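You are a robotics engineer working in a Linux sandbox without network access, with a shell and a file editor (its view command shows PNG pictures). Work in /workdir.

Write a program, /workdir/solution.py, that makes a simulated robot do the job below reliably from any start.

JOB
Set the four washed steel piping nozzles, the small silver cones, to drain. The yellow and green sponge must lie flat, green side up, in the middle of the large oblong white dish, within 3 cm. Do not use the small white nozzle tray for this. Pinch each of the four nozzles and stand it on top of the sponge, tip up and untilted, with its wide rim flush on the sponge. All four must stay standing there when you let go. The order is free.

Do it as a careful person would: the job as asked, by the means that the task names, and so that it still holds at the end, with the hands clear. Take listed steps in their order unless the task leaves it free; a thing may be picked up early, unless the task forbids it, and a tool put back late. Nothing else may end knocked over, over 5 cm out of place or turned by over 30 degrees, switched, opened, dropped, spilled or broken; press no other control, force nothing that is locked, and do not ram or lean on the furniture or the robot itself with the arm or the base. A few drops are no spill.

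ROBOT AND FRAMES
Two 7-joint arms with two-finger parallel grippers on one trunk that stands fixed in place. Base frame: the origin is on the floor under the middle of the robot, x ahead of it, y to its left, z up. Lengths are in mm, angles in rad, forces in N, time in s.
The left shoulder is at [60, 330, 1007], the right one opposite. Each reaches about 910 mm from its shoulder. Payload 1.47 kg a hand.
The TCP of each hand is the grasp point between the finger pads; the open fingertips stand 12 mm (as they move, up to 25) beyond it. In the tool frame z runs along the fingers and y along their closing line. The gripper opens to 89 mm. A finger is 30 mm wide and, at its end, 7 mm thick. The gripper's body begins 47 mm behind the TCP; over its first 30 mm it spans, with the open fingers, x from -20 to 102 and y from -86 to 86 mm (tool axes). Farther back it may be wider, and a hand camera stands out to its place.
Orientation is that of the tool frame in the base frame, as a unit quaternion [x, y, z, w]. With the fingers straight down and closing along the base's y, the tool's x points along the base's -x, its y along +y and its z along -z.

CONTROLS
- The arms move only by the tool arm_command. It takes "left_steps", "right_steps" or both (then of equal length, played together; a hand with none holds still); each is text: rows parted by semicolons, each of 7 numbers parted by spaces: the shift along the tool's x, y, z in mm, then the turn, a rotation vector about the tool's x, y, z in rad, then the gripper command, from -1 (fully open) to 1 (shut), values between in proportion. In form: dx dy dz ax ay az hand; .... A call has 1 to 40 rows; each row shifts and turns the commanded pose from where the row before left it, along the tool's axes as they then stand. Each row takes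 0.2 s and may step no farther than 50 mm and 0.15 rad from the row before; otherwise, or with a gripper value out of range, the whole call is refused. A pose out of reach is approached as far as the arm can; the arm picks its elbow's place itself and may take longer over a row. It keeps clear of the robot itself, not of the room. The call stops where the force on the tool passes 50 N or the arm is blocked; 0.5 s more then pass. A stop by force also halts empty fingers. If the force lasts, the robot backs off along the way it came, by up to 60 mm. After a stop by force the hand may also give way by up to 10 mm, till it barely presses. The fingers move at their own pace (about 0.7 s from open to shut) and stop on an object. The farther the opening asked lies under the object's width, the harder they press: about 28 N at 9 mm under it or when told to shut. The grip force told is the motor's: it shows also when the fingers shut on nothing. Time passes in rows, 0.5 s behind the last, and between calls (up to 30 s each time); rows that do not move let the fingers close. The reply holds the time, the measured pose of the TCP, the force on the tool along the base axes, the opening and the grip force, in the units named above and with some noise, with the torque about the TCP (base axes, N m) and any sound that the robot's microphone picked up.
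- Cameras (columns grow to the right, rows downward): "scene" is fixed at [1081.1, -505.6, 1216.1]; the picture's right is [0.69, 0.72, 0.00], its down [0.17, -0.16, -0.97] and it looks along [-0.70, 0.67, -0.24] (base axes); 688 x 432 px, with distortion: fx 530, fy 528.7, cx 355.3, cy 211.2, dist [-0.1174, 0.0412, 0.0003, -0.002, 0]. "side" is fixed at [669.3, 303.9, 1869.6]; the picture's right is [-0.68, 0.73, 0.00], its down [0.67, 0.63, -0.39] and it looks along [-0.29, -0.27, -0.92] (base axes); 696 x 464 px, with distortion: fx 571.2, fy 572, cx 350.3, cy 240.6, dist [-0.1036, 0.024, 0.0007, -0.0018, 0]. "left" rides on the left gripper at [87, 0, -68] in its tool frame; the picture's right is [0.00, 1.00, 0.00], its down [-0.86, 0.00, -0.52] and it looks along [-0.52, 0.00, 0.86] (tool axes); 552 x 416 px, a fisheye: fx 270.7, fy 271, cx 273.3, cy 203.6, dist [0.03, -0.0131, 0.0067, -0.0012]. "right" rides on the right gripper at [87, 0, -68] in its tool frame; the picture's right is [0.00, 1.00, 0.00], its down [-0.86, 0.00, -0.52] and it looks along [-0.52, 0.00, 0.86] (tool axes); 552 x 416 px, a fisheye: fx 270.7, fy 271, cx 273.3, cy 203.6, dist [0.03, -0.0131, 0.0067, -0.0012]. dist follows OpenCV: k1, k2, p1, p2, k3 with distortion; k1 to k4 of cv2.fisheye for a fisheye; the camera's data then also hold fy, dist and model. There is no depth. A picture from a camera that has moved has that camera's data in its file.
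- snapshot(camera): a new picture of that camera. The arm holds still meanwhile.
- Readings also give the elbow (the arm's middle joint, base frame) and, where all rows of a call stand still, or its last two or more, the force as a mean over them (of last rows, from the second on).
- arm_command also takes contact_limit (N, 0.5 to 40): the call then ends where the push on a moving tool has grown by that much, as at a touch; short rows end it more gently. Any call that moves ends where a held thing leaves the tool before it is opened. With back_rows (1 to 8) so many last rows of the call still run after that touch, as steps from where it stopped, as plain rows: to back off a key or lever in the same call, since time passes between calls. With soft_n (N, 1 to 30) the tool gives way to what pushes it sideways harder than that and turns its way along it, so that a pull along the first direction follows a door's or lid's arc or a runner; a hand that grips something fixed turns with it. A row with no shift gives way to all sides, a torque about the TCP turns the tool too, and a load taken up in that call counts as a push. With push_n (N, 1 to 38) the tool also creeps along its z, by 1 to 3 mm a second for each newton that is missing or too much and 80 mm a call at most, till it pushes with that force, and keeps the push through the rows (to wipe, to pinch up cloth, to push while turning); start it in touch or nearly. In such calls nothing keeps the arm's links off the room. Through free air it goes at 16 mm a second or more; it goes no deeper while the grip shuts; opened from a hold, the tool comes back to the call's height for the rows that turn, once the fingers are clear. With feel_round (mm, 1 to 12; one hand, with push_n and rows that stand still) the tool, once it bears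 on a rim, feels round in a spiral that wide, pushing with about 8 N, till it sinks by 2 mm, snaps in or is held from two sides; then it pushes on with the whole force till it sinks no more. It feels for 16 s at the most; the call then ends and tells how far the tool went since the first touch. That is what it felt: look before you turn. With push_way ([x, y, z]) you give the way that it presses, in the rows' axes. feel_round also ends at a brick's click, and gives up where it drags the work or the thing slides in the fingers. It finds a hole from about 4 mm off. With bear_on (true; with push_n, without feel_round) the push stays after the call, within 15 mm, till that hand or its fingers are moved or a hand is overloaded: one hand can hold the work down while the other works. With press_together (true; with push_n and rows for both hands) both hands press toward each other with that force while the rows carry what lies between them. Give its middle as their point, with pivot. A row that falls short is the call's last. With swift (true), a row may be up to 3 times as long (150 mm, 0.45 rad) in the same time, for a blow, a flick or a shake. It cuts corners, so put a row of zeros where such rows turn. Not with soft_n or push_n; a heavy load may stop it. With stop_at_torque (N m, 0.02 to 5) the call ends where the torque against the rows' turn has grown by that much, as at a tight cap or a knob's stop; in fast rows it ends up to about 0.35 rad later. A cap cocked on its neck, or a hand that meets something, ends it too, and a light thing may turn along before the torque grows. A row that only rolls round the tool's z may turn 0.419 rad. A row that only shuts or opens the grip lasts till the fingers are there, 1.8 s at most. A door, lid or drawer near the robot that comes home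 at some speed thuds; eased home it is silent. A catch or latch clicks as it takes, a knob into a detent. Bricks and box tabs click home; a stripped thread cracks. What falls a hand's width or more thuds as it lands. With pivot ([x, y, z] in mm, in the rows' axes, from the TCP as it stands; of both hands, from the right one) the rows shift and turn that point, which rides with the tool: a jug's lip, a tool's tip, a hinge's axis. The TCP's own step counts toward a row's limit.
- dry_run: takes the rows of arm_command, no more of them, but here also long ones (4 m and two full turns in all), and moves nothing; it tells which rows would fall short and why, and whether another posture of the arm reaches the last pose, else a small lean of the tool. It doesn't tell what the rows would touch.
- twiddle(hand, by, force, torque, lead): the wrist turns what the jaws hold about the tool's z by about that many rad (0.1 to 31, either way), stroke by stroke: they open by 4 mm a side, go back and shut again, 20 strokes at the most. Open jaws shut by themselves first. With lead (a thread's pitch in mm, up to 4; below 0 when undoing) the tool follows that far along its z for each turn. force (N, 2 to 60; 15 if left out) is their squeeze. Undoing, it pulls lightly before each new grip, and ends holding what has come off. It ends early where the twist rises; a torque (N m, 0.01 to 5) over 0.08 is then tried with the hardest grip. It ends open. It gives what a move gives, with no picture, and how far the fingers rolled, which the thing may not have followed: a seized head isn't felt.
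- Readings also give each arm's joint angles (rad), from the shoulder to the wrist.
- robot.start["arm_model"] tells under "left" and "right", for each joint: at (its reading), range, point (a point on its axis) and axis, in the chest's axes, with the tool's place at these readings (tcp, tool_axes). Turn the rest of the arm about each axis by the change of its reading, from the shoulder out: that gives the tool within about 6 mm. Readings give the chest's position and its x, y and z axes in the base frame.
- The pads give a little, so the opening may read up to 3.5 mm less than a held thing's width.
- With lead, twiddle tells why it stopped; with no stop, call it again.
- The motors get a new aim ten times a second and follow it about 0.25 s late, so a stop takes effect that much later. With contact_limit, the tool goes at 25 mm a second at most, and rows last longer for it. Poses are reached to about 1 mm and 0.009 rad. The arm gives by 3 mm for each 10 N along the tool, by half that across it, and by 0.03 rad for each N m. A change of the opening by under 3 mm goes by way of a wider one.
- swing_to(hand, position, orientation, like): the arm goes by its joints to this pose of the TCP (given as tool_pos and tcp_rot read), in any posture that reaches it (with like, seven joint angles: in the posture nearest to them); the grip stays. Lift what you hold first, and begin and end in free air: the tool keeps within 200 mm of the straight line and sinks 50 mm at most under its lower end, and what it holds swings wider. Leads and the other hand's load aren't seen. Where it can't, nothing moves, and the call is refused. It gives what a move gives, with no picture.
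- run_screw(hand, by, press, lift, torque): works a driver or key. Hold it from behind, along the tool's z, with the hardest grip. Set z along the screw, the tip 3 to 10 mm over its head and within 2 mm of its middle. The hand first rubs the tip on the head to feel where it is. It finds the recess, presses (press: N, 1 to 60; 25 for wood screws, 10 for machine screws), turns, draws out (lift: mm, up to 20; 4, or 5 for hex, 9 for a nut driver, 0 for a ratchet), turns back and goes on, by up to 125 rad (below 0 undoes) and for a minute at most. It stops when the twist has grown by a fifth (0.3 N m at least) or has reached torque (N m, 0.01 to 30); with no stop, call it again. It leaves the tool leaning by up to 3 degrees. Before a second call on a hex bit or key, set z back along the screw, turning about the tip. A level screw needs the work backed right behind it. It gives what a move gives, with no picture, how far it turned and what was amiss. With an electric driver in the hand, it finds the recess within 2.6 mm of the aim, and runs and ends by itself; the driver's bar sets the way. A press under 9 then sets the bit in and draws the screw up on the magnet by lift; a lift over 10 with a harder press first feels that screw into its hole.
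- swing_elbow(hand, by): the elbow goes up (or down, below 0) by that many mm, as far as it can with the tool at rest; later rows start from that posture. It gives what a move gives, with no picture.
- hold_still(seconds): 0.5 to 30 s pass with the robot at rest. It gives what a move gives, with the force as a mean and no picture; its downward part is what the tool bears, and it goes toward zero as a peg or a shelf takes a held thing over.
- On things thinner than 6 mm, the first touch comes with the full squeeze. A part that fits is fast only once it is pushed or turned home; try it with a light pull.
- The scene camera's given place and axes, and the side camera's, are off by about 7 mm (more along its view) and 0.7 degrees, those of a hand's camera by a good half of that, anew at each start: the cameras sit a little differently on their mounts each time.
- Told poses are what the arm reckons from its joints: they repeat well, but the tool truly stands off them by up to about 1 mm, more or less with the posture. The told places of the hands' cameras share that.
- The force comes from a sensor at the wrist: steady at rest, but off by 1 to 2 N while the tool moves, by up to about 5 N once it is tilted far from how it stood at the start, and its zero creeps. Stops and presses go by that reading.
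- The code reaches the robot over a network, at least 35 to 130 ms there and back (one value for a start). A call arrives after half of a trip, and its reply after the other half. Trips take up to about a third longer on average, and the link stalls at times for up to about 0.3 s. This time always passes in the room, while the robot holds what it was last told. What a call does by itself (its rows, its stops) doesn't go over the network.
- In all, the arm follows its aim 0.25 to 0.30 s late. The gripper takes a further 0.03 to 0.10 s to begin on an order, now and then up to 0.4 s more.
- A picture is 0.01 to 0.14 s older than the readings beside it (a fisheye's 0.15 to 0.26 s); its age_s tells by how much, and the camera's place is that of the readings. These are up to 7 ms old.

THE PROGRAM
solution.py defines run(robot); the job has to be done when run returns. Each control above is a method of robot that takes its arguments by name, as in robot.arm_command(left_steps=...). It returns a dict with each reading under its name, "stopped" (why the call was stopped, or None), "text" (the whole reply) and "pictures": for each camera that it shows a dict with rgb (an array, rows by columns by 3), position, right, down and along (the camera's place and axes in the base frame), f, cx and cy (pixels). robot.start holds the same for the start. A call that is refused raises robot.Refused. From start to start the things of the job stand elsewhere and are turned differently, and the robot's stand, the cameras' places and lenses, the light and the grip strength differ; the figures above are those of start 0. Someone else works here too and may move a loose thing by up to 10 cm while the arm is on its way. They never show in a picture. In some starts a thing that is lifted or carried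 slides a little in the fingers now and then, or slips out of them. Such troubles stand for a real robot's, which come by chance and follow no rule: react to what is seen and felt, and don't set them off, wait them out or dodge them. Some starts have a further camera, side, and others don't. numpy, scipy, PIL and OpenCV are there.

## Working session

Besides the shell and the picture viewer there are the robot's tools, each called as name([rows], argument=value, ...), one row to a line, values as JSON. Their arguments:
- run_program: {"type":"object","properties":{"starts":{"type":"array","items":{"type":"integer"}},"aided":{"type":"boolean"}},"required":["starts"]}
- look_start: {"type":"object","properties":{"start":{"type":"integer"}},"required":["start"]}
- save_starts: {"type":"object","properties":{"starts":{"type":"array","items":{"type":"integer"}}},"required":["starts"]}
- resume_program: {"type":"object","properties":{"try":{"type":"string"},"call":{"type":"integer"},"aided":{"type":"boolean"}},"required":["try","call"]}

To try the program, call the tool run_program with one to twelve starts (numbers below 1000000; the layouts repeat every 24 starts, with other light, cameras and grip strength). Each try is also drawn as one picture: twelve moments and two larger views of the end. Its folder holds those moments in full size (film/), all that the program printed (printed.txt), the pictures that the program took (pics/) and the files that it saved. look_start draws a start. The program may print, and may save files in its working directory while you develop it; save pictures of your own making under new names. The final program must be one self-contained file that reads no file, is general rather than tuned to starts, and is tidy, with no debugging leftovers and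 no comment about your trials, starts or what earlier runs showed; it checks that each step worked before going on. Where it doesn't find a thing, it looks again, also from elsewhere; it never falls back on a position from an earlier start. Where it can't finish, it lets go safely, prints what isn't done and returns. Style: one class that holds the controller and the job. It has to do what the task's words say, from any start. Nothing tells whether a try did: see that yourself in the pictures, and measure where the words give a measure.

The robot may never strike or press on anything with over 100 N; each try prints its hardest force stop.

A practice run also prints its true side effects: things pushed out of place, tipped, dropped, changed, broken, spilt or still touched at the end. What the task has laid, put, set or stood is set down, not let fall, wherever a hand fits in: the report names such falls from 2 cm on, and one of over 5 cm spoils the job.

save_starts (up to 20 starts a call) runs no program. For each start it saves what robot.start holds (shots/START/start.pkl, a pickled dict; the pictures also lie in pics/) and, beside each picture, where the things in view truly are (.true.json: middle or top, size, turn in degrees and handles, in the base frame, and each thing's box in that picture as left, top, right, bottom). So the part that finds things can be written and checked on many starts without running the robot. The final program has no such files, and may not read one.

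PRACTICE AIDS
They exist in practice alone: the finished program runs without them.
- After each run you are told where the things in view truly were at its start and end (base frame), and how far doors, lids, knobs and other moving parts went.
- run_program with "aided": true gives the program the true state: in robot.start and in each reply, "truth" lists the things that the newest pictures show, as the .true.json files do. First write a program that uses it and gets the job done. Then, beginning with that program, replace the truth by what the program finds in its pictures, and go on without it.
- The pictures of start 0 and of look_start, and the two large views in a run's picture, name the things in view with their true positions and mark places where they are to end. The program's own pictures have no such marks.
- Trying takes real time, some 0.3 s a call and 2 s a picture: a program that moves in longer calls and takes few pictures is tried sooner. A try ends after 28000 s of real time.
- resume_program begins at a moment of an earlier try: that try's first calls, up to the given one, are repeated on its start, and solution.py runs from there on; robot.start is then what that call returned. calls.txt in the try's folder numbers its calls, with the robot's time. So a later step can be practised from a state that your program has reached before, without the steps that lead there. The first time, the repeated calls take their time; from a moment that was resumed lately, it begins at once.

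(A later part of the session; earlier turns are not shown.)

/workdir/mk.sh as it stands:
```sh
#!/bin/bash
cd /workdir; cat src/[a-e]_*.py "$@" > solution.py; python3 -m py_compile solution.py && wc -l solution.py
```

```bash
cd /workdir && sed -n 800,1185p solution.py
```

```text
                raise RuntimeError("the counter cannot be made out")
            self.mounts[self.hand], self.counter = calibration
        for box in (self.dish, self.tray, self.sponge):
            self.notice(box, views)

    def notice(self, box, views):
        """Bring the box's place up to date if the views show it; tells whether they do."""
        others = [self.dish] if box is self.tray and self.dish.top is not None else []
        found = find_box(views, box, self.counter + box.size.height, others)
        if found is None:
            return False
        in_dish = box is self.sponge and self.dish.top is not None and outside(self.dish, found.top) < 0
        box.top = at_height(found.top, self.counter + box.size.height + WALL * in_dish)
        box.yaw += wrap(found.yaw - box.yaw, np.pi)
        return True

    def locate(self, box):
        """See the box from straight above, surveying the counter if it is not where it was."""
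        for _ in range(3):
            before = box.top
            if not self.notice(box, [self.look(box.top, 210)]):
                self.survey()
            elif apart(box.top, before) < 25:
                return
        raise RuntimeError(f"the {box.size.name} is not to be seen")

    def nozzles_on(self, box):
        """Look down on both halves of the sponge or the tray for the nozzles that are there."""
        for _ in range(3):
            before = box.top
            halves = to_world(box, np.array([(1, 0), (-1, 0)]) * box.size.length * 0.22)
            tips = NOZZLE_HEIGHT if box is self.sponge else NOZZLE_HEIGHT + WALL - box.size.height
            views = [self.look(half, tips + 140) for half in halves]
            if not self.notice(box, views):
                self.locate(box)
            elif apart(box.top, before) < 8:
                seen = nozzles_seen(views, self.things()[:3], at_height(box.top, self.counter), 80)
                return [nozzle for nozzle in seen if outside(box, nozzle.middle) < 0]
        raise RuntimeError(f"the {box.size.name} does not stay put")

    def strays_near(self, place, height, reach):
        """Look from four sides for nozzles not yet known, in the dish or on the counter."""
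        place = at_height(place, self.counter)
        views = [self.look(place + (15 + reach / 5) * unit(self.dish.yaw + turn), height) for turn in TURNS[3::6]]
        return [nozzle for nozzle in nozzles_seen(views, self.things()[:3], place, reach)
                if min(outside(box, nozzle.middle) for box in (self.sponge, self.tray)) > 0
                and all(apart(nozzle.middle, known.middle) > 15 for known in self.strays)]

    def count_nozzles(self):
        """See what is left in the tray and search for the rest, beginning where one was last seen."""
        before, self.in_tray = self.in_tray, self.nozzles_on(self.tray)
        gone = [old for old in before if all(apart(old.middle, new.middle) > 10 for new in self.in_tray)]
        last = [nozzle.middle for nozzle in gone + self.strays] + [self.let_go_at]
        places = [*to_world(self.dish, [(-43, 0), (43, 0)]), *np.linspace(self.tray.top, self.dish.top, 4)[1:3],
                  *(box.top + 130 * unit(box.yaw + turn) for box in (self.tray, self.dish) for turn in TURNS[::4]),
                  self.sponge_home]
        self.strays = []
        for place in last + sorted(places, key=lambda place: apart(place, last[0])):
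            promising = sum(self.failures_at(nozzle) < 3 for nozzle in self.strays)
            if len(self.on_sponge + self.in_tray) + promising >= len(SPOTS):
                break
            for guess in self.strays_near(place, 225, 125):
                self.strays += [nozzle for nozzle in self.strays_near(guess.middle, 185, 50)
                                if apart(nozzle.middle, guess.middle) < 20]

    def failures_at(self, nozzle):
        return sum(apart(place, nozzle.middle) < 8 for place in self.failures)

    # ---- planning

    def arm_fits(self, pose, things):
        """Whether the arm reaches over the pose, and its thick links keep off the counter and the things."""
        if not reaches(self.hand, raised(pose, max(15, self.counter + 85 - pose[2]))):
            return False
        links = np.vstack([carried(np.outer((-130, -190, -250), UP), pose), wrist(self.hand, pose)])
        return links[-1, 2] > self.counter + 78 and clearance(things, links) > 60

    def stance(self, grip, foot, headings, leans, things, loaded):
        """The cost and the pose of the roomiest easy way to have the grip's foot at a place."""
        poses = [pose_with(grip.offset, foot, heading, lean) for heading, lean in product(headings, leans)]
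        poses = [pose for pose in poses if self.arm_fits(pose, things)]
        if not poses:
            return np.inf, None
        shape = np.vstack([hand_shape(grip.open), *(grip.load if loaded else [])])
        rooms = clearance(things, np.array([carried(shape, pose) for pose in poses]))
        costs = [0.6 * max(0, 7 - room) ** 2 + 2.5 * twist(self.hand, pose) ** 2
                 + 0.6 * (pose[4] - grip.lean) / DEG if room > 0.5 else np.inf
                 for pose, room in zip(poses, rooms)]
        return min(costs), poses[np.argmin(costs)]

    def stance_on_counter(self, grip, headings, lean, things):
        """The same for a bare place on the counter, between the dish, the tray and the sponge's home."""
        corners = [at_height(point, self.counter) for point in (self.sponge_home, self.dish.top, self.tray.top)]
        best = np.inf, None
        for shares in (shares for shares in product(range(11), repeat=3) if sum(shares) == 10):
            place = np.average(corners, axis=0, weights=shares)
            if clearance(things, place[None]) > 45 and outside(self.dish, place) > 0:
                cost, pose = self.stance(grip, place, headings, [lean], things, True)
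                cost += np.std(shares) + max(0, apart(place, shoulder(self.hand)) - 590) / 20
                best = min(best, (cost, pose), key=lambda plan: plan[0])
        return best

    def choose_grip(self, grips, taking, placing):
        """Of grips with their costs, the best for both ends of a transfer, and its taking pose."""
        best = np.inf, None, None
        for cost, grip in sorted(grips, key=lambda pair: pair[0]):
            if cost < best[0]:
                taking_cost, pose = taking(grip)
                if cost + taking_cost < best[0]:
                    best = min(best, (cost + taking_cost + placing(grip)[0], grip, pose),
                               key=lambda plan: plan[0])
        self.balked = self.hand if best[1] is None else None
        if self.balked:
            raise RuntimeError(f"the {self.hand} hand has no room or reach for a grip")
        return best[1:]

    def route(self, goal, things):
        """Poses that take the load to just over the goal, as low as is clear of the things."""
        start, goal = self.unwound(self.pose()), self.unwound(goal)
        sag = 10 * UP @ tool_axes(start)
        shape = np.vstack([hand_shape(self.grip.open), self.grip.load - sag])
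        low = self.counter + DISH.height + 16
        bends = [np.r_[unit(angle), 0, 0] for angle in np.arange(0, 360, 45) * DEG]
        routes = []
        for via in (goal, *(goal + 45 * bend for bend in bends),
                    *((start + goal) / 2 + 80 * bend for bend in bends)):
            way = np.vstack([np.linspace(start, via, int(apart(start, via) / 15 + 5 * abs(via - start)[3]) + 2),
                             np.linspace(via, goal, int(apart(via, goal) / 14) + 1)[1:]])
            way = [raised(pose, low - carried(self.grip.offset, pose)[2]) for pose in way]
            way = np.array([lifted_clear(pose, shape, things, 5) for pose in way])
            way[:, 2] = ndimage.maximum_filter1d(way[:, 2], 3)
            routes.append(way)

        def drawback(way):
            loads = np.array([carried(self.grip.load, pose) for pose in way])
            heights = loads[:, 0, 2] - self.counter
            grazing = np.clip(25 - clearance([thing for thing in things if hasattr(thing, "axis")], loads), 0, 25)
            return sum(not reaches(self.hand, pose) for pose in way), np.sum((heights + grazing) ** 3)
        return min(routes, key=drawback)

    # ---- handling

    def take(self, thing, grip, pose):
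        above = lifted_clear(raised(pose, 40), hand_shape(grip.open), self.things(), 8)
        self.fly(above, opening=grip.open, speed=120)
        self.untwist()
        self.fly(above, speed=120, rest=1)
        if self.command(pose, speed=25, contact_limit=3):
            self.command(raised(self.pose(), 1))
        if np.linalg.norm((self.pose() - pose)[:3]) > 5:
            raise RuntimeError("the fingers did not get down beside the thing")
        self.command(opening=grip.shut, rest=2)
        self.grip, grip.taken_at, grip.width = grip, pose, self.reading("opening")
        self.check_hold()
        for nozzles in (self.on_sponge, self.in_tray, self.strays):
            nozzles[:] = [nozzle for nozzle in nozzles if nozzle is not thing]

    def allow_for_slide(self):
        """A cone that slides down lets the fingers close, which tells how far it went; returns whether it did."""
        grip, closed = self.grip, self.grip.width - self.reading("opening")
        if closed > 1:
            slide = closed / (2 * NOZZLE_TAPER) * UP @ self.axes()
            grip.offset, grip.load, grip.width = grip.offset - slide, grip.load - slide, grip.width - closed
        return closed > 1

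    def carry(self, thing, placing):
        """Take the load to just over its place; returns the pose for setting it down there."""
        for _ in range(4):
            goal = placing(self.grip)[1]
            if goal is None:
                break
            level = pose_with(self.grip.offset, carried(self.grip.offset, goal), goal[3],
                              min(goal[4], self.grip.lean + SPARE_LEAN))
            way = self.route(level, self.things(but=thing))
            stopped = self.command(*way, speed=80, rest=2)
            self.check_hold()
            if not self.allow_for_slide() and not stopped and np.linalg.norm((self.pose() - way[-1])[:3]) < 5:
                return goal
        raise RuntimeError("the load cannot be brought to its place")

    def lower(self, pose, touch):
        """Go down to the pose or to a touch of this force; tells whether there was one."""
        return (self.command(raised(pose, 4), speed=12, contact_limit=3)
                or self.command(pose, speed=7, contact_limit=touch))

    def let_go(self):
        """Open the fingers and draw them off the load."""
        self.command(opening=self.grip.open, rest=2)
        pose = self.pose()
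        self.grip, self.let_go_at = None, carried(self.grip.offset, pose)
        self.move(raised(pose, 20) - np.r_[25 * tool_axes(pose)[:, 2], 0, 0], speed=60)

    def recover(self):
        """Put back what is still held and get the fingers clear of everything."""
        if self.grip:
            home = self.grip.taken_at
            z = max(self.pose()[2], home[2] + 45) + 30
            self.rise(z, 80)
            self.command(raised(home, z - home[2]), speed=80)
            self.command(raised(self.pose(), home[2] - 8 - self.pose()[2]), speed=12, contact_limit=2)
            self.command(opening=self.grip.open, rest=2)
            self.grip = None
        if self.counter and self.pose()[2] < self.counter + 110:
            self.command(opening=max(self.opening, 28), rest=2)
            self.rise(self.counter + 115, 60)

    # ---- the steps

    def lay_sponge(self):
        sponge, dish = self.sponge, self.dish
        self.count_nozzles()
        before = sponge.top
        if not self.notice(sponge, [self.look(sponge.top, 140)]) or apart(sponge.top, before) > 25:
            raise RuntimeError("the sponge is no longer where it was")
        others = [dish, self.tray, *self.in_tray, *self.strays]

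        def taking(grip):
            return self.stance(grip, sponge.top - UP * SPONGE.height, sponge.yaw + np.array([0, np.pi]),
                               [grip.lean], others, False)

        def placing(grip):
            away = dish.top - shoulder(self.hand)
            nearer = np.clip((np.hypot(*away[:2]) - 700) / 3, 0, 15) * unit(bearing(away))
            local = np.clip(to_local(dish, dish.top - nearer), (-15, -9), (15, 9))
            return self.stance(grip, at_height(to_world(dish, local), self.counter + WALL),
                               dish.yaw + TURNS, [grip.lean], others, True)

        grips = [(0.3 * lean + over, sponge_grip(lean * DEG, over))
                 for lean in range(15, 56, 5) for over in (6, 22)]
        self.take(sponge, *self.choose_grip(grips, taking, placing))
        for _ in range(3):
            before, goal = dish.top, self.carry(sponge, placing)
            if not self.notice(dish, [self.view()]) or apart(dish.top, before) < 6:
                break
        sponge.top, sponge.yaw = carried(self.grip.offset, goal) + UP * SPONGE.height, goal[3]
        self.lower(raised(goal, -6), 1.5)
        self.let_go()

    def settled(self, nozzle):
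        return apart(to_world(self.sponge, SPOTS), nozzle.base).min() < 7 and self.flush(nozzle)

    def flush(self, nozzle):
        return not nozzle.fallen and outside(self.sponge, nozzle.base) < -NOZZLE_RADIUS

    def check_sponge(self):
        if not sponge_stays(self.view(), self.sponge, self.on_sponge):
            raise RuntimeError("the sponge is no longer where it was")

    def stand_nozzle(self, nozzle):
        seen = dark_tips(self.look(nozzle.base, NOZZLE_HEIGHT + 140), nozzle.base[2])
        seen = [tip for tip in seen if apart(tip.base, nozzle.base) < 5]
        if seen:
            nozzle.base = seen[0].base
        elif nozzle.base[2] > self.counter:
            raise RuntimeError("the nozzle is no longer where it was")
        others = self.things(but=nozzle)

        def taking(grip):
            return self.stance(grip, nozzle.base, self.tray.yaw + TURNS, [grip.lean], others, False)

        def placing(grip):
            onward = sum(unit(bearing(self.sponge.top - origin))
                         for origin in (shoulder(self.hand), self.tray.top))
            spots = [spot for spot in to_world(self.sponge, SPOTS)
                     if all(apart(spot, other.base) > 25 for other in self.on_sponge if other is not nozzle)]
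            if not spots:
                return np.inf, None
            return self.stance(grip, max(spots, key=lambda spot: spot @ onward), self.sponge.yaw + TURNS,
                               grip.lean + np.linspace(0, SPARE_LEAN, 4), others, False)

        grips = [(lean + 0.2 * abs(shift) + 0.8 * over, nozzle_grip(lean * DEG, shift, over))
                 for lean in range(6, 50, 4) for shift in (0, 4, -4) for over in (5, 9, 19)]
        self.take(nozzle, *self.choose_grip(grips, taking, placing))
        goal = self.carry(nozzle, placing)
        self.check_sponge()
        self.lower(raised(goal, 0.8 + NOZZLE_RADIUS * np.sin(goal[4] - self.grip.lean)), 0.8)
        self.check_sponge()
        self.let_go()

    def right_nozzle(self, nozzle):
        """Stand a fallen nozzle up on the counter or, if it lies badly for that, lay it there."""
        others, yaw = self.things(but=nozzle), bearing(nozzle.axis)
        sideways = bearing(self.sponge_home - shoulder(self.hand)) + np.array([-105, -80, 80, 105]) * DEG

        def taking(grip):
            return self.stance(grip, at_height(nozzle.base, nozzle.middle[2]), [yaw - grip.turn],
                               [grip.lean], others, False)

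        def placing(grip):
            if grip.lean < 0:
                return self.stance_on_counter(grip, TURNS[:13] - np.pi / 2, 73 * DEG, others)
            return self.stance_on_counter(grip, sideways - grip.turn, grip.lean, others)

        righting = [(-play, fallen_grip(0, -9 * DEG, -11, play)) for play in (18, 10)]
        shifting = [(320 + lean - 60 * grip.cover + 300 / play + 30 * (turn % 180 > 0), grip)
                    for (turn, shift), lean, play in product(HOLDS, range(0, 41, 10), (18, 10, 6))
                    for grip in [fallen_grip(turn * DEG, lean * DEG, shift, play)]]
        self.take(nozzle, *self.choose_grip(righting + shifting, taking, placing))
        grip, goal = self.grip, self.carry(nozzle, placing)
        over = carried(grip.offset, self.pose())
        self.move(*(pose_with(grip.offset, over, goal[3], lean)
                    for lean in np.linspace(self.pose()[4], goal[4], 8)[1:]), rest=2)
        self.lower(raised(goal, self.counter + 1.5 - carried(hand_shape(grip.shut), goal)[:, 2].min()), 0.8)
        self.let_go()

    def roll_clear(self, nozzle):
        """Roll a fallen nozzle toward open floor by stroking its rim with the shut fingers."""
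        others, crest = self.things(but=nozzle), max(cone_points(nozzle), key=lambda point: point[2])
        rims = np.array([rolled(nozzle, angle * DEG).base for angle in (-11, 11)])
        rooms = clearance(others, rims[:, None])
        if rooms.max() < NOZZLE_RADIUS:
            raise RuntimeError("the nozzle has no room to roll")
        way = 2 * (rims[rooms.argmax()] - nozzle.base)

        def resting(place):
            return lambda touch: self.stance(touch, place, [touch.heading], [touch.lean], others, False)

        touches = [(lean + abs(shift), fingertip_touch(heading, lean * DEG, shift))
                   for heading, lean, shift in product(bearing(nozzle.axis) + TURNS, range(0, 41, 10), (0, -9, 9))]
        pose = self.choose_grip(touches, resting(crest), resting(crest + way))[1]
        self.fly(lifted_clear(raised(pose, 30), hand_shape(0), others, 8), opening=0, speed=120, rest=2)
        self.move(raised(pose, 6), speed=25, contact_limit=3)
        if not self.command(raised(pose, -4), speed=3, contact_limit=1):
            raise RuntimeError("no nozzle is under the fingers")
        pressed = raised(self.pose(), -0.5)
        self.move(pressed, pressed + np.r_[way, 0, 0], speed=25, contact_limit=10)
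        self.move(raised(self.pose(), 40), speed=60)

    def handle_a_nozzle(self):
        """Take on the most promising nozzle: one in the others' way first, a fallen one last."""
        self.count_nozzles()
        waiting = ([nozzle for nozzle in self.on_sponge if not self.settled(nozzle)] + self.strays
                   + sorted(self.in_tray, key=lambda nozzle: apart(nozzle.base, shoulder(self.hand))))
        if not waiting:
            raise RuntimeError("no further nozzle is to be seen")
        nozzle = min(waiting, key=lambda n: self.failures_at(n) + 1.5 * (n.fallen and outside(self.tray, n.middle) < 0))
        self.failures.append(nozzle.middle)
        if not nozzle.fallen:
            self.stand_nozzle(nozzle)
        elif self.failures_at(nozzle) % 3:
            self.right_nozzle(nozzle)
        else:
            self.roll_clear(nozzle)
        self.failures.pop()

    def undone(self):
        """What the last look showed to be missing."""
        if self.dish.top is None or self.sponge.top is None or apart(self.sponge.top, self.dish.top) > OFF_MIDDLE:
            return "the sponge does not lie in the middle of the dish, and no nozzle drains there"
        missing = len(SPOTS) - sum(map(self.flush, self.on_sponge))
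        return f"{missing} of the nozzles do not stand on the sponge" if missing > 0 else None

    def inspect(self):
        """Find the things if need be, choose the hand, and see how far the job has got."""
        if any(box.top is None for box in self.things()[:3]):
            self.park()
            self.hand = "left" if self.hand == "right" else "right"
            self.survey()
            for box in self.things()[:3]:
                if box.top is None:
                    raise RuntimeError(f"the {box.size.name} is not to be seen")
            self.sponge_home, self.let_go_at = self.sponge.top, self.tray.top
        self.use(self.best_hand())
        self.locate(self.dish)
        seen = self.nozzles_on(self.sponge)
        self.on_sponge = seen if outside(self.dish, self.sponge.top) < -SPONGE.width / 2 else []

    def run(self):
        for rounds_left in range(ROUNDS, -1, -1):
            try:
                self.inspect()
                if not self.undone() or not rounds_left:
                    break
                if apart(self.sponge.top, self.dish.top) > OFF_MIDDLE:
                    self.lay_sponge()
                else:
                    self.handle_a_nozzle()
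            except (RuntimeError, self.robot.Refused) as trouble:
                print(f"Looking again, as {trouble}.")
                self.recover()
        self.park()
        print(f"Not done: {self.undone()}." if self.undone() else "The four nozzles drain on the sponge.")


def run(robot):
    Job(robot).run()
```

run_program(starts=[96,97,98,99,100,101,102,103,104,105,106,107])

```text
start 96: the program ran to its end; ended at 1126 s after 739 calls; force stops 0; side effects: none; picture: runs/027_start96/film.png
truly, at the start (base frame, mm): sponge middle [447.0, 255.0, 926.0]; coaster tray top [702.0, 11.0, 914.0], turned 131.0 degrees; star nozzle middle [556.0, -116.0, 931.0], turned 135.0 degrees; round nozzle middle [535.0, -95.0, 931.0], turned 135.0 degrees; leaf nozzle middle [513.0, -74.0, 931.0], turned 135.0 degrees; fluted nozzle middle [492.0, -52.0, 931.0], turned 135.0 degrees; nozzle tray middle [524.0, -84.0, 920.0], turned 135.0 degrees
truly, at the end (base frame, mm): sponge middle [696.0, 14.0, 930.0]; coaster tray top [702.0, 11.0, 914.0], turned 131.0 degrees; star nozzle middle [696.0, -3.0, 963.0], turned 175.0 degrees; round nozzle middle [666.0, 18.0, 963.0], turned -140.0 degrees; leaf nozzle middle [696.0, 30.0, 963.0], turned 160.0 degrees; fluted nozzle middle [727.0, 10.0, 963.0], turned 161.0 degrees
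truly, parts that move: top kitchen unit drawer slides from 0 (shut) to 475 (open) mm: 0 at the start, 0 to 0 on the way, 0 at the end; second kitchen unit drawer slides from 0 (shut) to 475 (open) mm: 0 at the start, 0 to 0 on the way, 0 at the end; tap lever turns from 0 (shut) to 40 (open) degrees: -0 at the start, -0 to -0 on the way, -0 at the end; tap spout turns from 0 (shut) to 60 (open) degrees: 0 at the start, 0 to 0 on the way, 0 at the end; third kitchen unit drawer slides from 0 (shut) to 475 (open) mm: 0 at the start, 0 to 0 on the way, 0 at the end
Looking again, as nothing is between the fingers.
Looking again, as nothing is between the fingers.
Looking again, as nothing is between the fingers.
Looking again, as the left hand has no room or reach for a grip.
Looking again, as the right hand has no room or reach for a grip.
The four nozzles drain on the sponge.

start 97: the program ran to its end; ended at 245 s after 144 calls; force stops 0; side effects: none; picture: runs/027_start97/film.png
truly, at the start (base frame, mm): sponge middle [511.0, -23.0, 926.0]; coaster tray top [701.0, 98.0, 914.0], turned 94.0 degrees; star nozzle middle [735.0, -226.0, 931.0], turned 135.0 degrees; round nozzle middle [714.0, -205.0, 931.0], turned 135.0 degrees; leaf nozzle middle [693.0, -184.0, 931.0], turned 135.0 degrees; fluted nozzle middle [672.0, -163.0, 931.0], turned 135.0 degrees; white dish middle [701.0, 98.0, 920.0], turned 94.0 degrees
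truly, at the end (base frame, mm): sponge middle [692.0, 91.0, 930.0]; coaster tray top [701.0, 98.0, 914.0], turned 94.0 degrees; star nozzle middle [668.0, 76.0, 963.0], turned -147.0 degrees; round nozzle middle [702.0, 78.0, 963.0], turned -178.0 degrees; leaf nozzle middle [682.0, 104.0, 963.0], turned -162.0 degrees; fluted nozzle middle [719.0, 107.0, 963.0], turned -146.0 degrees
truly, parts that move: top kitchen unit drawer slides from 0 (shut) to 475 (open) mm: 0 at the start, 0 to 0 on the way, 0 at the end
The four nozzles drain on the sponge.

start 98: the program ran to its end; ended at 262 s after 144 calls; force stops 0; side effects: none; picture: runs/027_start98/film.png
truly, at the start (base frame, mm): sponge middle [505.0, -132.0, 926.0]; coaster tray top [574.0, 181.0, 914.0], turned -147.0 degrees; star nozzle middle [713.0, -100.0, 931.0], turned 135.0 degrees; round nozzle middle [692.0, -79.0, 931.0], turned 135.0 degrees; leaf nozzle middle [670.0, -58.0, 931.0], turned 135.0 degrees; fluted nozzle middle [649.0, -37.0, 931.0], turned 135.0 degrees; white dish middle [574.0, 181.0, 920.0], turned -147.0 degrees; nozzle tray middle [681.0, -69.0, 920.0], turned 135.0 degrees; top kitchen unit drawer middle [647.0, 26.0, 788.0], slid to 0.0 (shut 0.0, open 475.0)
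truly, at the end (base frame, mm): sponge middle [569.0, 175.0, 930.0]; coaster tray top [574.0, 181.0, 914.0], turned -147.0 degrees; star nozzle middle [562.0, 145.0, 963.0], turned -117.0 degrees; round nozzle middle [555.0, 177.0, 963.0], turned -162.0 degrees; leaf nozzle middle [586.0, 173.0, 963.0], turned -119.0 degrees; fluted nozzle middle [576.0, 201.0, 963.0], turned -131.0 degrees
truly, parts that move: top kitchen unit drawer slides from 0 (shut) to 475 (open) mm: 0 at the start, 0 to 0 on the way, 0 at the end
The four nozzles drain on the sponge.

start 99: the program ran to its end; ended at 258 s after 144 calls; force stops 0; side effects: none; picture: runs/027_start99/film.png
truly, at the start (base frame, mm): sponge middle [530.0, -71.0, 926.0]; coaster tray top [653.0, 116.0, 914.0], turned 68.0 degrees; star nozzle middle [561.0, -252.0, 931.0], turned 135.0 degrees; round nozzle middle [540.0, -231.0, 931.0], turned 135.0 degrees; leaf nozzle middle [519.0, -209.0, 931.0], turned 135.0 degrees; fluted nozzle middle [498.0, -188.0, 931.0], turned 135.0 degrees; white dish middle [653.0, 116.0, 920.0], turned 68.0 degrees; nozzle tray middle [530.0, -220.0, 920.0], turned 135.0 degrees; top kitchen unit drawer middle [612.0, -10.0, 788.0], slid to 0.0 (shut 0.0, open 475.0); tumbler middle [790.0, 12.0, 956.0], turned 135.0 degrees
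truly, at the end (base frame, mm): sponge middle [641.0, 106.0, 930.0]; coaster tray top [653.0, 116.0, 914.0], turned 68.0 degrees; star nozzle middle [629.0, 79.0, 963.0], turned -126.0 degrees; round nozzle middle [627.0, 113.0, 963.0], turned -170.0 degrees; leaf nozzle middle [657.0, 103.0, 963.0], turned -139.0 degrees; fluted nozzle middle [654.0, 135.0, 963.0], turned -141.0 degrees
truly, parts that move: top kitchen unit drawer slides from 0 (shut) to 475 (open) mm: 0 at the start, 0 to 0 on the way, 0 at the end; second kitchen unit drawer slides from 0 (shut) to 475 (open) mm: 0 at the start, 0 to 0 on the way, 0 at the end
The four nozzles drain on the sponge.

start 100: the program ran to its end; ended at 219 s after 135 calls; force stops 0; side effects: none; picture: runs/027_start100/film.png
truly, at the start (base frame, mm): sponge middle [373.0, -2.0, 926.0]; coaster tray top [598.0, 134.0, 914.0], turned 131.0 degrees; star nozzle middle [559.0, -50.0, 931.0], turned 135.0 degrees; round nozzle middle [538.0, -29.0, 931.0], turned 135.0 degrees; leaf nozzle middle [517.0, -8.0, 931.0], turned 135.0 degrees; fluted nozzle middle [496.0, 13.0, 931.0], turned 135.0 degrees; nozzle tray middle [528.0, -18.0, 920.0], turned 135.0 degrees; white dish middle [598.0, 134.0, 920.0], turned 131.0 degrees; top kitchen unit drawer middle [577.0, 96.0, 788.0], slid to 0.0 (shut 0.0, open 475.0)
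truly, at the end (base frame, mm): sponge middle [598.0, 134.0, 930.0]; coaster tray top [598.0, 134.0, 914.0], turned 131.0 degrees; star nozzle middle [571.0, 131.0, 963.0], turned 177.0 degrees; round nozzle middle [602.0, 122.0, 963.0], turned -108.0 degrees; leaf nozzle middle [595.0, 150.0, 963.0], turned 162.0 degrees; fluted nozzle middle [629.0, 139.0, 963.0], turned 162.0 degrees
truly, parts that move: top kitchen unit drawer slides from 0 (shut) to 475 (open) mm: 0 at the start, 0 to 0 on the way, 0 at the end; second kitchen unit drawer slides from 0 (shut) to 475 (open) mm: 0 at the start, 0 to 0 on the way, 0 at the end
The four nozzles drain on the sponge.

start 101: the program ran to its end; ended at 240 s after 133 calls; force stops 0; side effects: none; picture: runs/027_start101/film.png
truly, at the start (base frame, mm): sponge middle [327.0, 33.0, 926.0]; coaster tray top [649.0, 239.0, 914.0], turned 15.0 degrees; star nozzle middle [624.0, -118.0, 931.0], turned 135.0 degrees; round nozzle middle [603.0, -97.0, 931.0], turned 135.0 degrees; leaf nozzle middle [582.0, -76.0, 931.0], turned 135.0 degrees; fluted nozzle middle [561.0, -54.0, 931.0], turned 135.0 degrees; nozzle tray middle [593.0, -86.0, 920.0], turned 135.0 degrees; white dish middle [649.0, 239.0, 920.0], turned 15.0 degrees; top kitchen unit drawer middle [577.0, 26.0, 788.0], slid to 0.0 (shut 0.0, open 475.0)
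truly, at the end (base frame, mm): sponge middle [647.0, 237.0, 930.0]; coaster tray top [649.0, 239.0, 914.0], turned 15.0 degrees; star nozzle middle [618.0, 229.0, 963.0], turned -165.0 degrees; round nozzle middle [652.0, 221.0, 963.0], turned -104.0 degrees; leaf nozzle middle [640.0, 252.0, 963.0], turned 165.0 degrees; fluted nozzle middle [676.0, 242.0, 963.0], turned 165.0 degrees
truly, parts that move: top kitchen unit drawer slides from 0 (shut) to 475 (open) mm: 0 at the start, 0 to 0 on the way, 0 at the end; second kitchen unit drawer slides from 0 (shut) to 475 (open) mm: 0 at the start, 0 to 0 on the way, 0 at the end
The four nozzles drain on the sponge.

start 102: the program ran to its end; ended at 228 s after 133 calls; force stops 0; side effects: none; picture: runs/027_start102/film.png
truly, at the start (base frame, mm): sponge middle [554.0, -54.0, 926.0]; coaster tray top [787.0, 193.0, 914.0], turned -128.0 degrees; star nozzle middle [689.0, -180.0, 931.0], turned 135.0 degrees; round nozzle middle [668.0, -158.0, 931.0], turned 135.0 degrees; leaf nozzle middle [646.0, -137.0, 931.0], turned 135.0 degrees; fluted nozzle middle [625.0, -116.0, 931.0], turned 135.0 degrees; nozzle tray middle [657.0, -148.0, 920.0], turned 135.0 degrees
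truly, at the end (base frame, mm): sponge middle [775.0, 194.0, 930.0]; coaster tray top [787.0, 193.0, 914.0], turned -128.0 degrees; star nozzle middle [746.0, 199.0, 963.0], turned 171.0 degrees; round nozzle middle [775.0, 179.0, 963.0], turned -143.0 degrees; leaf nozzle middle [777.0, 210.0, 963.0], turned 172.0 degrees; fluted nozzle middle [806.0, 189.0, 963.0], turned 172.0 degrees
truly, parts that move: top kitchen unit drawer slides from 0 (shut) to 475 (open) mm: 0 at the start, 0 to 0 on the way, 0 at the end; second kitchen unit drawer slides from 0 (shut) to 475 (open) mm: 0 at the start, 0 to 0 on the way, 0 at the end
The four nozzles drain on the sponge.

start 103: the program ran to its end; ended at 231 s after 135 calls; force stops 0; side effects: none; picture: runs/027_start103/film.png
truly, at the start (base frame, mm): sponge middle [464.0, 130.0, 926.0]; coaster tray top [644.0, 200.0, 914.0], turned 40.0 degrees; star nozzle middle [608.0, -134.0, 931.0], turned 135.0 degrees; round nozzle middle [587.0, -113.0, 931.0], turned 135.0 degrees; leaf nozzle middle [566.0, -92.0, 931.0], turned 135.0 degrees; fluted nozzle middle [544.0, -71.0, 931.0], turned 135.0 degrees; nozzle tray middle [576.0, -103.0, 920.0], turned 135.0 degrees; white dish middle [644.0, 200.0, 920.0], turned 40.0 degrees
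truly, at the end (base frame, mm): sponge middle [645.0, 199.0, 930.0]; coaster tray top [644.0, 200.0, 914.0], turned 40.0 degrees; star nozzle middle [616.0, 196.0, 963.0], turned 175.0 degrees; round nozzle middle [650.0, 182.0, 963.0], turned -109.0 degrees; leaf nozzle middle [642.0, 215.0, 963.0], turned 175.0 degrees; fluted nozzle middle [676.0, 203.0, 963.0], turned 175.0 degrees
truly, parts that move: top kitchen unit drawer slides from 0 (shut) to 475 (open) mm: 0 at the start, 0 to 0 on the way, 0 at the end; second kitchen unit drawer slides from 0 (shut) to 475 (open) mm: 0 at the start, 0 to 0 on the way, 0 at the end
The four nozzles drain on the sponge.

start 104: the program ran to its end; ended at 225 s after 135 calls; force stops 0; side effects: none; picture: runs/027_start104/film.png
truly, at the start (base frame, mm): sponge middle [421.0, 218.0, 926.0]; coaster tray top [660.0, 118.0, 914.0], turned -55.0 degrees; star nozzle middle [626.0, -45.0, 931.0], turned 135.0 degrees; round nozzle middle [605.0, -24.0, 931.0], turned 135.0 degrees; leaf nozzle middle [584.0, -3.0, 931.0], turned 135.0 degrees; fluted nozzle middle [563.0, 18.0, 931.0], turned 135.0 degrees; nozzle tray middle [595.0, -13.0, 920.0], turned 135.0 degrees; white dish middle [660.0, 118.0, 920.0], turned -55.0 degrees
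truly, at the end (base frame, mm): sponge middle [659.0, 117.0, 930.0]; coaster tray top [660.0, 118.0, 914.0], turned -55.0 degrees; star nozzle middle [630.0, 116.0, 963.0], turned -174.0 degrees; round nozzle middle [660.0, 102.0, 963.0], turned -115.0 degrees; leaf nozzle middle [657.0, 135.0, 963.0], turned 155.0 degrees; fluted nozzle middle [688.0, 119.0, 963.0], turned 156.0 degrees
truly, parts that move: top kitchen unit drawer slides from 0 (shut) to 475 (open) mm: 0 at the start, 0 to 0 on the way, 0 at the end; second kitchen unit drawer slides from 0 (shut) to 475 (open) mm: 0 at the start, 0 to 0 on the way, 0 at the end
The four nozzles drain on the sponge.

start 105: the program ran to its end; ended at 231 s after 133 calls; force stops 0; side effects: none; picture: runs/027_start105/film.png
truly, at the start (base frame, mm): sponge middle [317.0, 5.0, 926.0]; coaster tray top [498.0, 119.0, 914.0], turned -35.0 degrees; star nozzle middle [524.0, -219.0, 931.0], turned 135.0 degrees; round nozzle middle [503.0, -197.0, 931.0], turned 135.0 degrees; leaf nozzle middle [482.0, -176.0, 931.0], turned 135.0 degrees; fluted nozzle middle [460.0, -155.0, 931.0], turned 135.0 degrees; nozzle tray middle [492.0, -187.0, 920.0], turned 135.0 degrees; white dish middle [498.0, 119.0, 920.0], turned -35.0 degrees
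truly, at the end (base frame, mm): sponge middle [498.0, 119.0, 930.0]; coaster tray top [498.0, 119.0, 914.0], turned -35.0 degrees; star nozzle middle [469.0, 116.0, 963.0], turned 176.0 degrees; round nozzle middle [502.0, 104.0, 963.0], turned -108.0 degrees; leaf nozzle middle [495.0, 136.0, 963.0], turned 160.0 degrees; fluted nozzle middle [529.0, 123.0, 963.0], turned 161.0 degrees
truly, parts that move: top kitchen unit drawer slides from 0 (shut) to 475 (open) mm: 0 at the start, 0 to 0 on the way, 0 at the end; second kitchen unit drawer slides from 0 (shut) to 475 (open) mm: 0 at the start, 0 to 0 on the way, 0 at the end
The four nozzles drain on the sponge.

start 106: the program ran to its end; ended at 256 s after 146 calls; force stops 0; side effects: none; picture: runs/027_start106/film.png
truly, at the start (base frame, mm): sponge middle [525.0, -86.0, 926.0]; coaster tray top [601.0, 92.0, 914.0], turned -84.0 degrees; star nozzle middle [665.0, -227.0, 931.0], turned 135.0 degrees; round nozzle middle [644.0, -206.0, 931.0], turned 135.0 degrees; leaf nozzle middle [623.0, -185.0, 931.0], turned 135.0 degrees; fluted nozzle middle [602.0, -163.0, 931.0], turned 135.0 degrees; white dish middle [601.0, 92.0, 920.0], turned -84.0 degrees; nozzle tray middle [634.0, -195.0, 920.0], turned 135.0 degrees
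truly, at the end (base frame, mm): sponge middle [601.0, 92.0, 930.0]; coaster tray top [601.0, 92.0, 914.0], turned -84.0 degrees; star nozzle middle [587.0, 65.0, 963.0], turned -113.0 degrees; round nozzle middle [586.0, 96.0, 963.0], turned 173.0 degrees; leaf nozzle middle [615.0, 86.0, 963.0], turned -127.0 degrees; fluted nozzle middle [614.0, 117.0, 963.0], turned -141.0 degrees
truly, parts that move: top kitchen unit drawer slides from 0 (shut) to 475 (open) mm: 0 at the start, 0 to 0 on the way, 0 at the end; second kitchen unit drawer slides from 0 (shut) to 475 (open) mm: 0 at the start, 0 to 0 on the way, 0 at the end
The four nozzles drain on the sponge.

start 107: the program ran to its end; ended at 336 s after 195 calls; force stops 0; side effects: none; picture: runs/027_start107/film.png
truly, at the start (base frame, mm): sponge middle [408.0, 128.0, 926.0]; coaster tray top [695.0, -101.0, 916.0], turned -61.0 degrees; star nozzle middle [544.0, -198.0, 931.0], turned 135.0 degrees; round nozzle middle [523.0, -177.0, 931.0], turned 135.0 degrees; leaf nozzle middle [502.0, -156.0, 931.0], turned 135.0 degrees; fluted nozzle middle [481.0, -134.0, 931.0], turned 135.0 degrees; nozzle tray middle [513.0, -166.0, 920.0], turned 135.0 degrees
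truly, at the end (base frame, mm): sponge middle [688.0, -123.0, 932.0]; coaster tray top [695.0, -101.0, 916.0], turned -61.0 degrees; star nozzle middle [686.0, -138.0, 965.0], turned 155.0 degrees; round nozzle middle [688.0, -106.0, 965.0], turned 169.0 degrees; leaf nozzle middle [659.0, -114.0, 965.0], turned 109.0 degrees; fluted nozzle middle [717.0, -128.0, 965.0], turned -174.0 degrees
truly, parts that move: top kitchen unit drawer slides from 0 (shut) to 475 (open) mm: 0 at the start, 0 to 0 on the way, 0 at the end; second kitchen unit drawer slides from 0 (shut) to 475 (open) mm: 0 at the start, 0 to 0 on the way, 0 at the end
Looking again, as the sponge is no longer where it was.
Looking again, as the nozzle is no longer where it was.
The four nozzles drain on the sponge.
```

View /workdir/runs/027_start96/film.png

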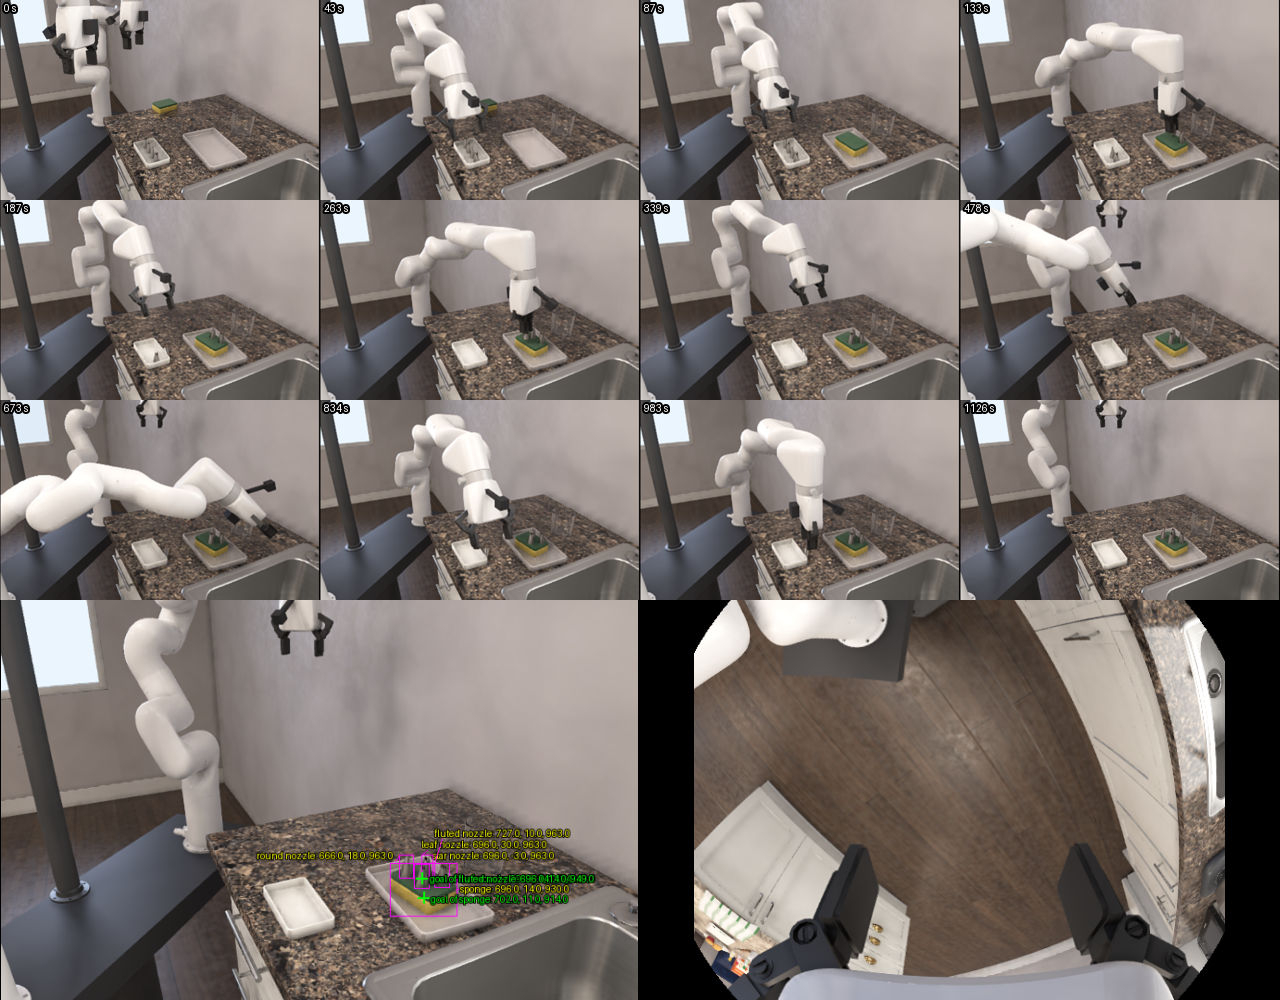

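View /workdir/runs/027_start107/film.png

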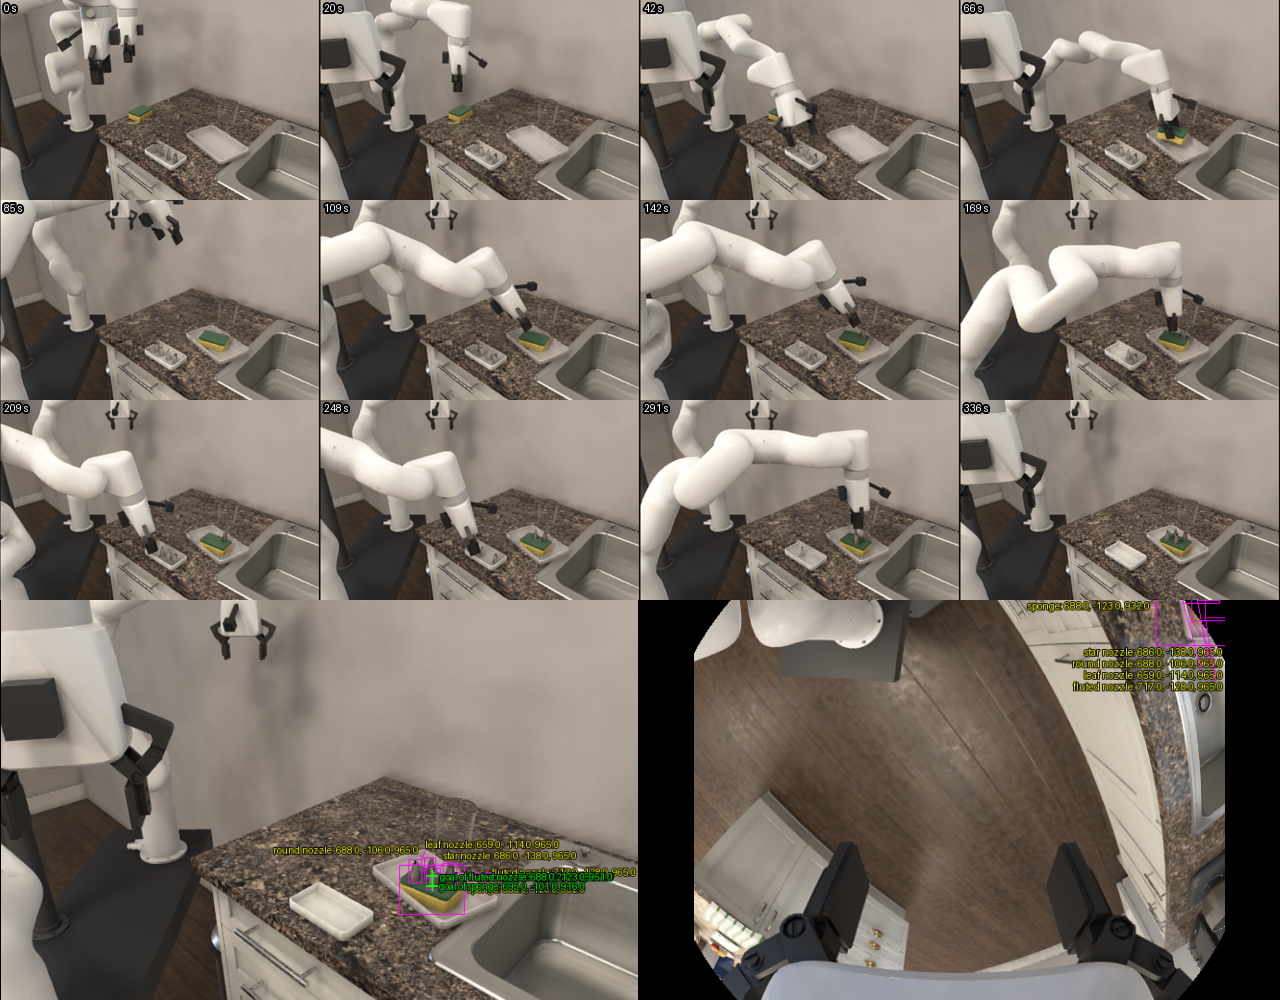

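```bash
cd /workdir && cp solution.py good_027.py && ls runs/027_start96 runs/027_start96/film && ls runs/027_start96/pics | wc -l && sed -n 1,12p runs/027_start96/calls.txt | cut -c1-200
```

```text
runs/027_start96:
calls.txt
film
film.png
pics
printed.txt
solution.py

runs/027_start96/film:
00_0s.png
01_43s.png
02_87s.png
03_133s.png
04_187s.png
05_263s.png
06_339s.png
07_478s.png
08_673s.png
09_834s.png
10_983s.png
11_1126s.png
658
1 3.4 s arm_command
2 6.4 s arm_command
3 6.5 s snapshot
4 9.7 s arm_command
5 9.8 s snapshot
6 13.0 s arm_command
7 13.0 s snapshot
8 16.6 s arm_command
9 16.7 s snapshot
10 19.9 s arm_command
11 20.0 s snapshot
12 28.2 s arm_command
```

```bash
cd /workdir && cat dbg.py && cat lg.sh lg3.sh && cat ed.py
```

```text
ROUNDS=14
import pickle, time, traceback, sys
class Debug(Job):
    def __init__(s, r):
        super().__init__(r); s.T={}; s.shots=[]; s.f=open('log.txt','w'); s.upd(r.start); s.n=0
    def log(s,*a): print(*a,file=s.f,flush=True)
    def upd(s,rep):
        ch=[]
        for t in rep.get('truth',[]):
            o=s.T.get(t['name']); k='centre' if 'centre' in t else 'top'
            if o and k in t and k in o and (np.linalg.norm(np.subtract(o[k],t[k]))>1.5 or abs(o.get('tilt',0)-t.get('tilt',0))>2): ch.append((t['name'][:8],[int(x) for x in t[k]],t.get('tilt')))
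            s.T[t['name']]=t
        return ch
    def command(s,*poses,**kw):
        who=[f.name for f in traceback.extract_stack()[:-1] if f.name not in('move','fly','command')][-1]
        st=super().command(*poses,**kw); p=s.pose()
        s.log('  %6.1f'%s.readings['time_s'],who,s.hand[0],'%.0f %.0f %.1f h%.0f l%.0f'%(*p[:3],*p[3:]/DEG),'e%.1f'%np.linalg.norm((p-poses[-1])[:3]) if poses else '','F',s.reading('ft_force')[2],'op',s.reading('opening'),s.reading('gripper_force'),'J%.1f,%.1f,%.1f'%tuple(s.reading('joint angles')[:3]),(st or '')[:40],*s.upd(s.readings))
        if poses and not st and np.linalg.norm((p-poses[-1])[:3])>5: s.log('SHORT',np.round(poses[0],2),np.round(poses[-1],2),[l for l in s.readings['text'].split('\n') if 'reach' in l],s.reading('joint angles'),s.reading('elbow'))
        return st
    def view(s):
        who=[f.name for f in traceback.extract_stack()[:-1] if f.name not in('look','view','<listcomp>')][-1]
        rep=s.robot.snapshot(camera=s.hand); ch=s.upd(rep); pic=rep['pictures'][s.hand]
        if ch: s.log('   seen',*ch)
        a=(s.pose(),s.reading('opening'),s.mounts.get(s.hand,np.zeros(6)),s.grip and s.grip.load)
        s.shots.append(dict(tag=getattr(s,'tag',None) or who,hand=s.hand,pic={**pic,'rgb':cv2.imencode('.png',pic['rgb'])[1]},T=dict(s.T),args=a,t=s.readings['time_s']))
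        return make_view(pic,*a)
    def notice(s,box,views):
        t=time.process_time(); r=super().notice(box,views)
        s.log('   notice #%d'%(len(s.shots)-1),box.size.name,r and (np.round(box.top,1),round(box.yaw/DEG,1)),'%.1fs'%(time.process_time()-t)); return r
    def nozzles_on(s,box):
        r=super().nozzles_on(box); s.log('   nozzles on',box.size.name,[np.round(to_local(box,n.base),1).tolist()+['L']*n.fallen for n in r]); return r
    def strays_near(s,p,*a):
        r=super().strays_near(p,*a); s.log('   strays #%d'%(len(s.shots)-1),np.round(p[:2]),a,[(np.round(n.middle,1).tolist(),'L%.0f'%(bearing(n.axis)/DEG) if n.fallen else 'U',round(float(n.score),2)) for n in r]); return r
    def choose_grip(s,*a):
        t=time.process_time(); g,p=super().choose_grip(*a); c,q=a[2](g)
        s.log('PLAN lean %.0f off %s pick cost %.1f tw %.0f place cost %.1f tw %.0f lean %.0f  %.1fs'%(g.lean/DEG,np.round(g.offset,1),a[1](g)[0],twist(s.hand,p)/DEG,c,twist(s.hand,q)/DEG,q[4]/DEG,time.process_time()-t)); return g,p
    def recover(s):
        s.log('TROUBLE',sys.exc_info()[1]); super().recover()
    def main(s): s.run()
def run(robot):
    j=Debug(robot)
    try: j.main()
    except BaseException:
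        j.log(traceback.format_exc()); print("CRASH")
    finally:
        pickle.dump(dict(shots=j.shots,mounts=j.mounts,counter=j.counter),open('shots.pkl','wb'))
#!/bin/bash
for d in runs/$1; do echo == $d; grep "SCATT\|PLAN\|TROUBLE\|nozzles on sponge\|Error\|stray" $d/log.txt | grep -v "sponge \[\]" | cut -c1-${2:-130}; done
#!/bin/bash
for d in runs/$1; do echo == $d; sed -n "$(($(grep -n -m1 TROUBLE $d/log.txt | cut -d: -f1)-1)),\$p" $d/log.txt | grep "PLAN\|TROUBLE\|nozzles on.*L\|Error\|strays.*\[(\|('" | sed 's/ cost / /g; s/ F [-0-9.]* op/ op/; s/J[-0-9.,]*//; s/stopped in row [0-9]* ([a-z ]*)://; s/  */ /g; s/\.[0-9],/,/g' | cut -c1-${2:-150} | head -${3:-60}; done
class F:
    def __init__(s,n):
        import glob; s.n=glob.glob(f'src/{n}_*.py')[0] if len(n)==1 else n; s.s=open(s.n).read()
    def r(s,a,b):
        assert s.s.count(a)==1,(s.s.count(a),a); s.s=s.s.replace(a,b); return s
    def cut(s,a,b,new):
        assert s.s.count(a)==1,(s.s.count(a),a); i=s.s.index(a); j=s.s.index(b,i) if b else len(s.s); s.s=s.s[:i]+new+s.s[j:]; return s
    def w(s): open(s.n,'w').write(s.s)
```

```bash
cd /workdir && ./mk.sh dbg.py
```

```text
1233 solution.py
```

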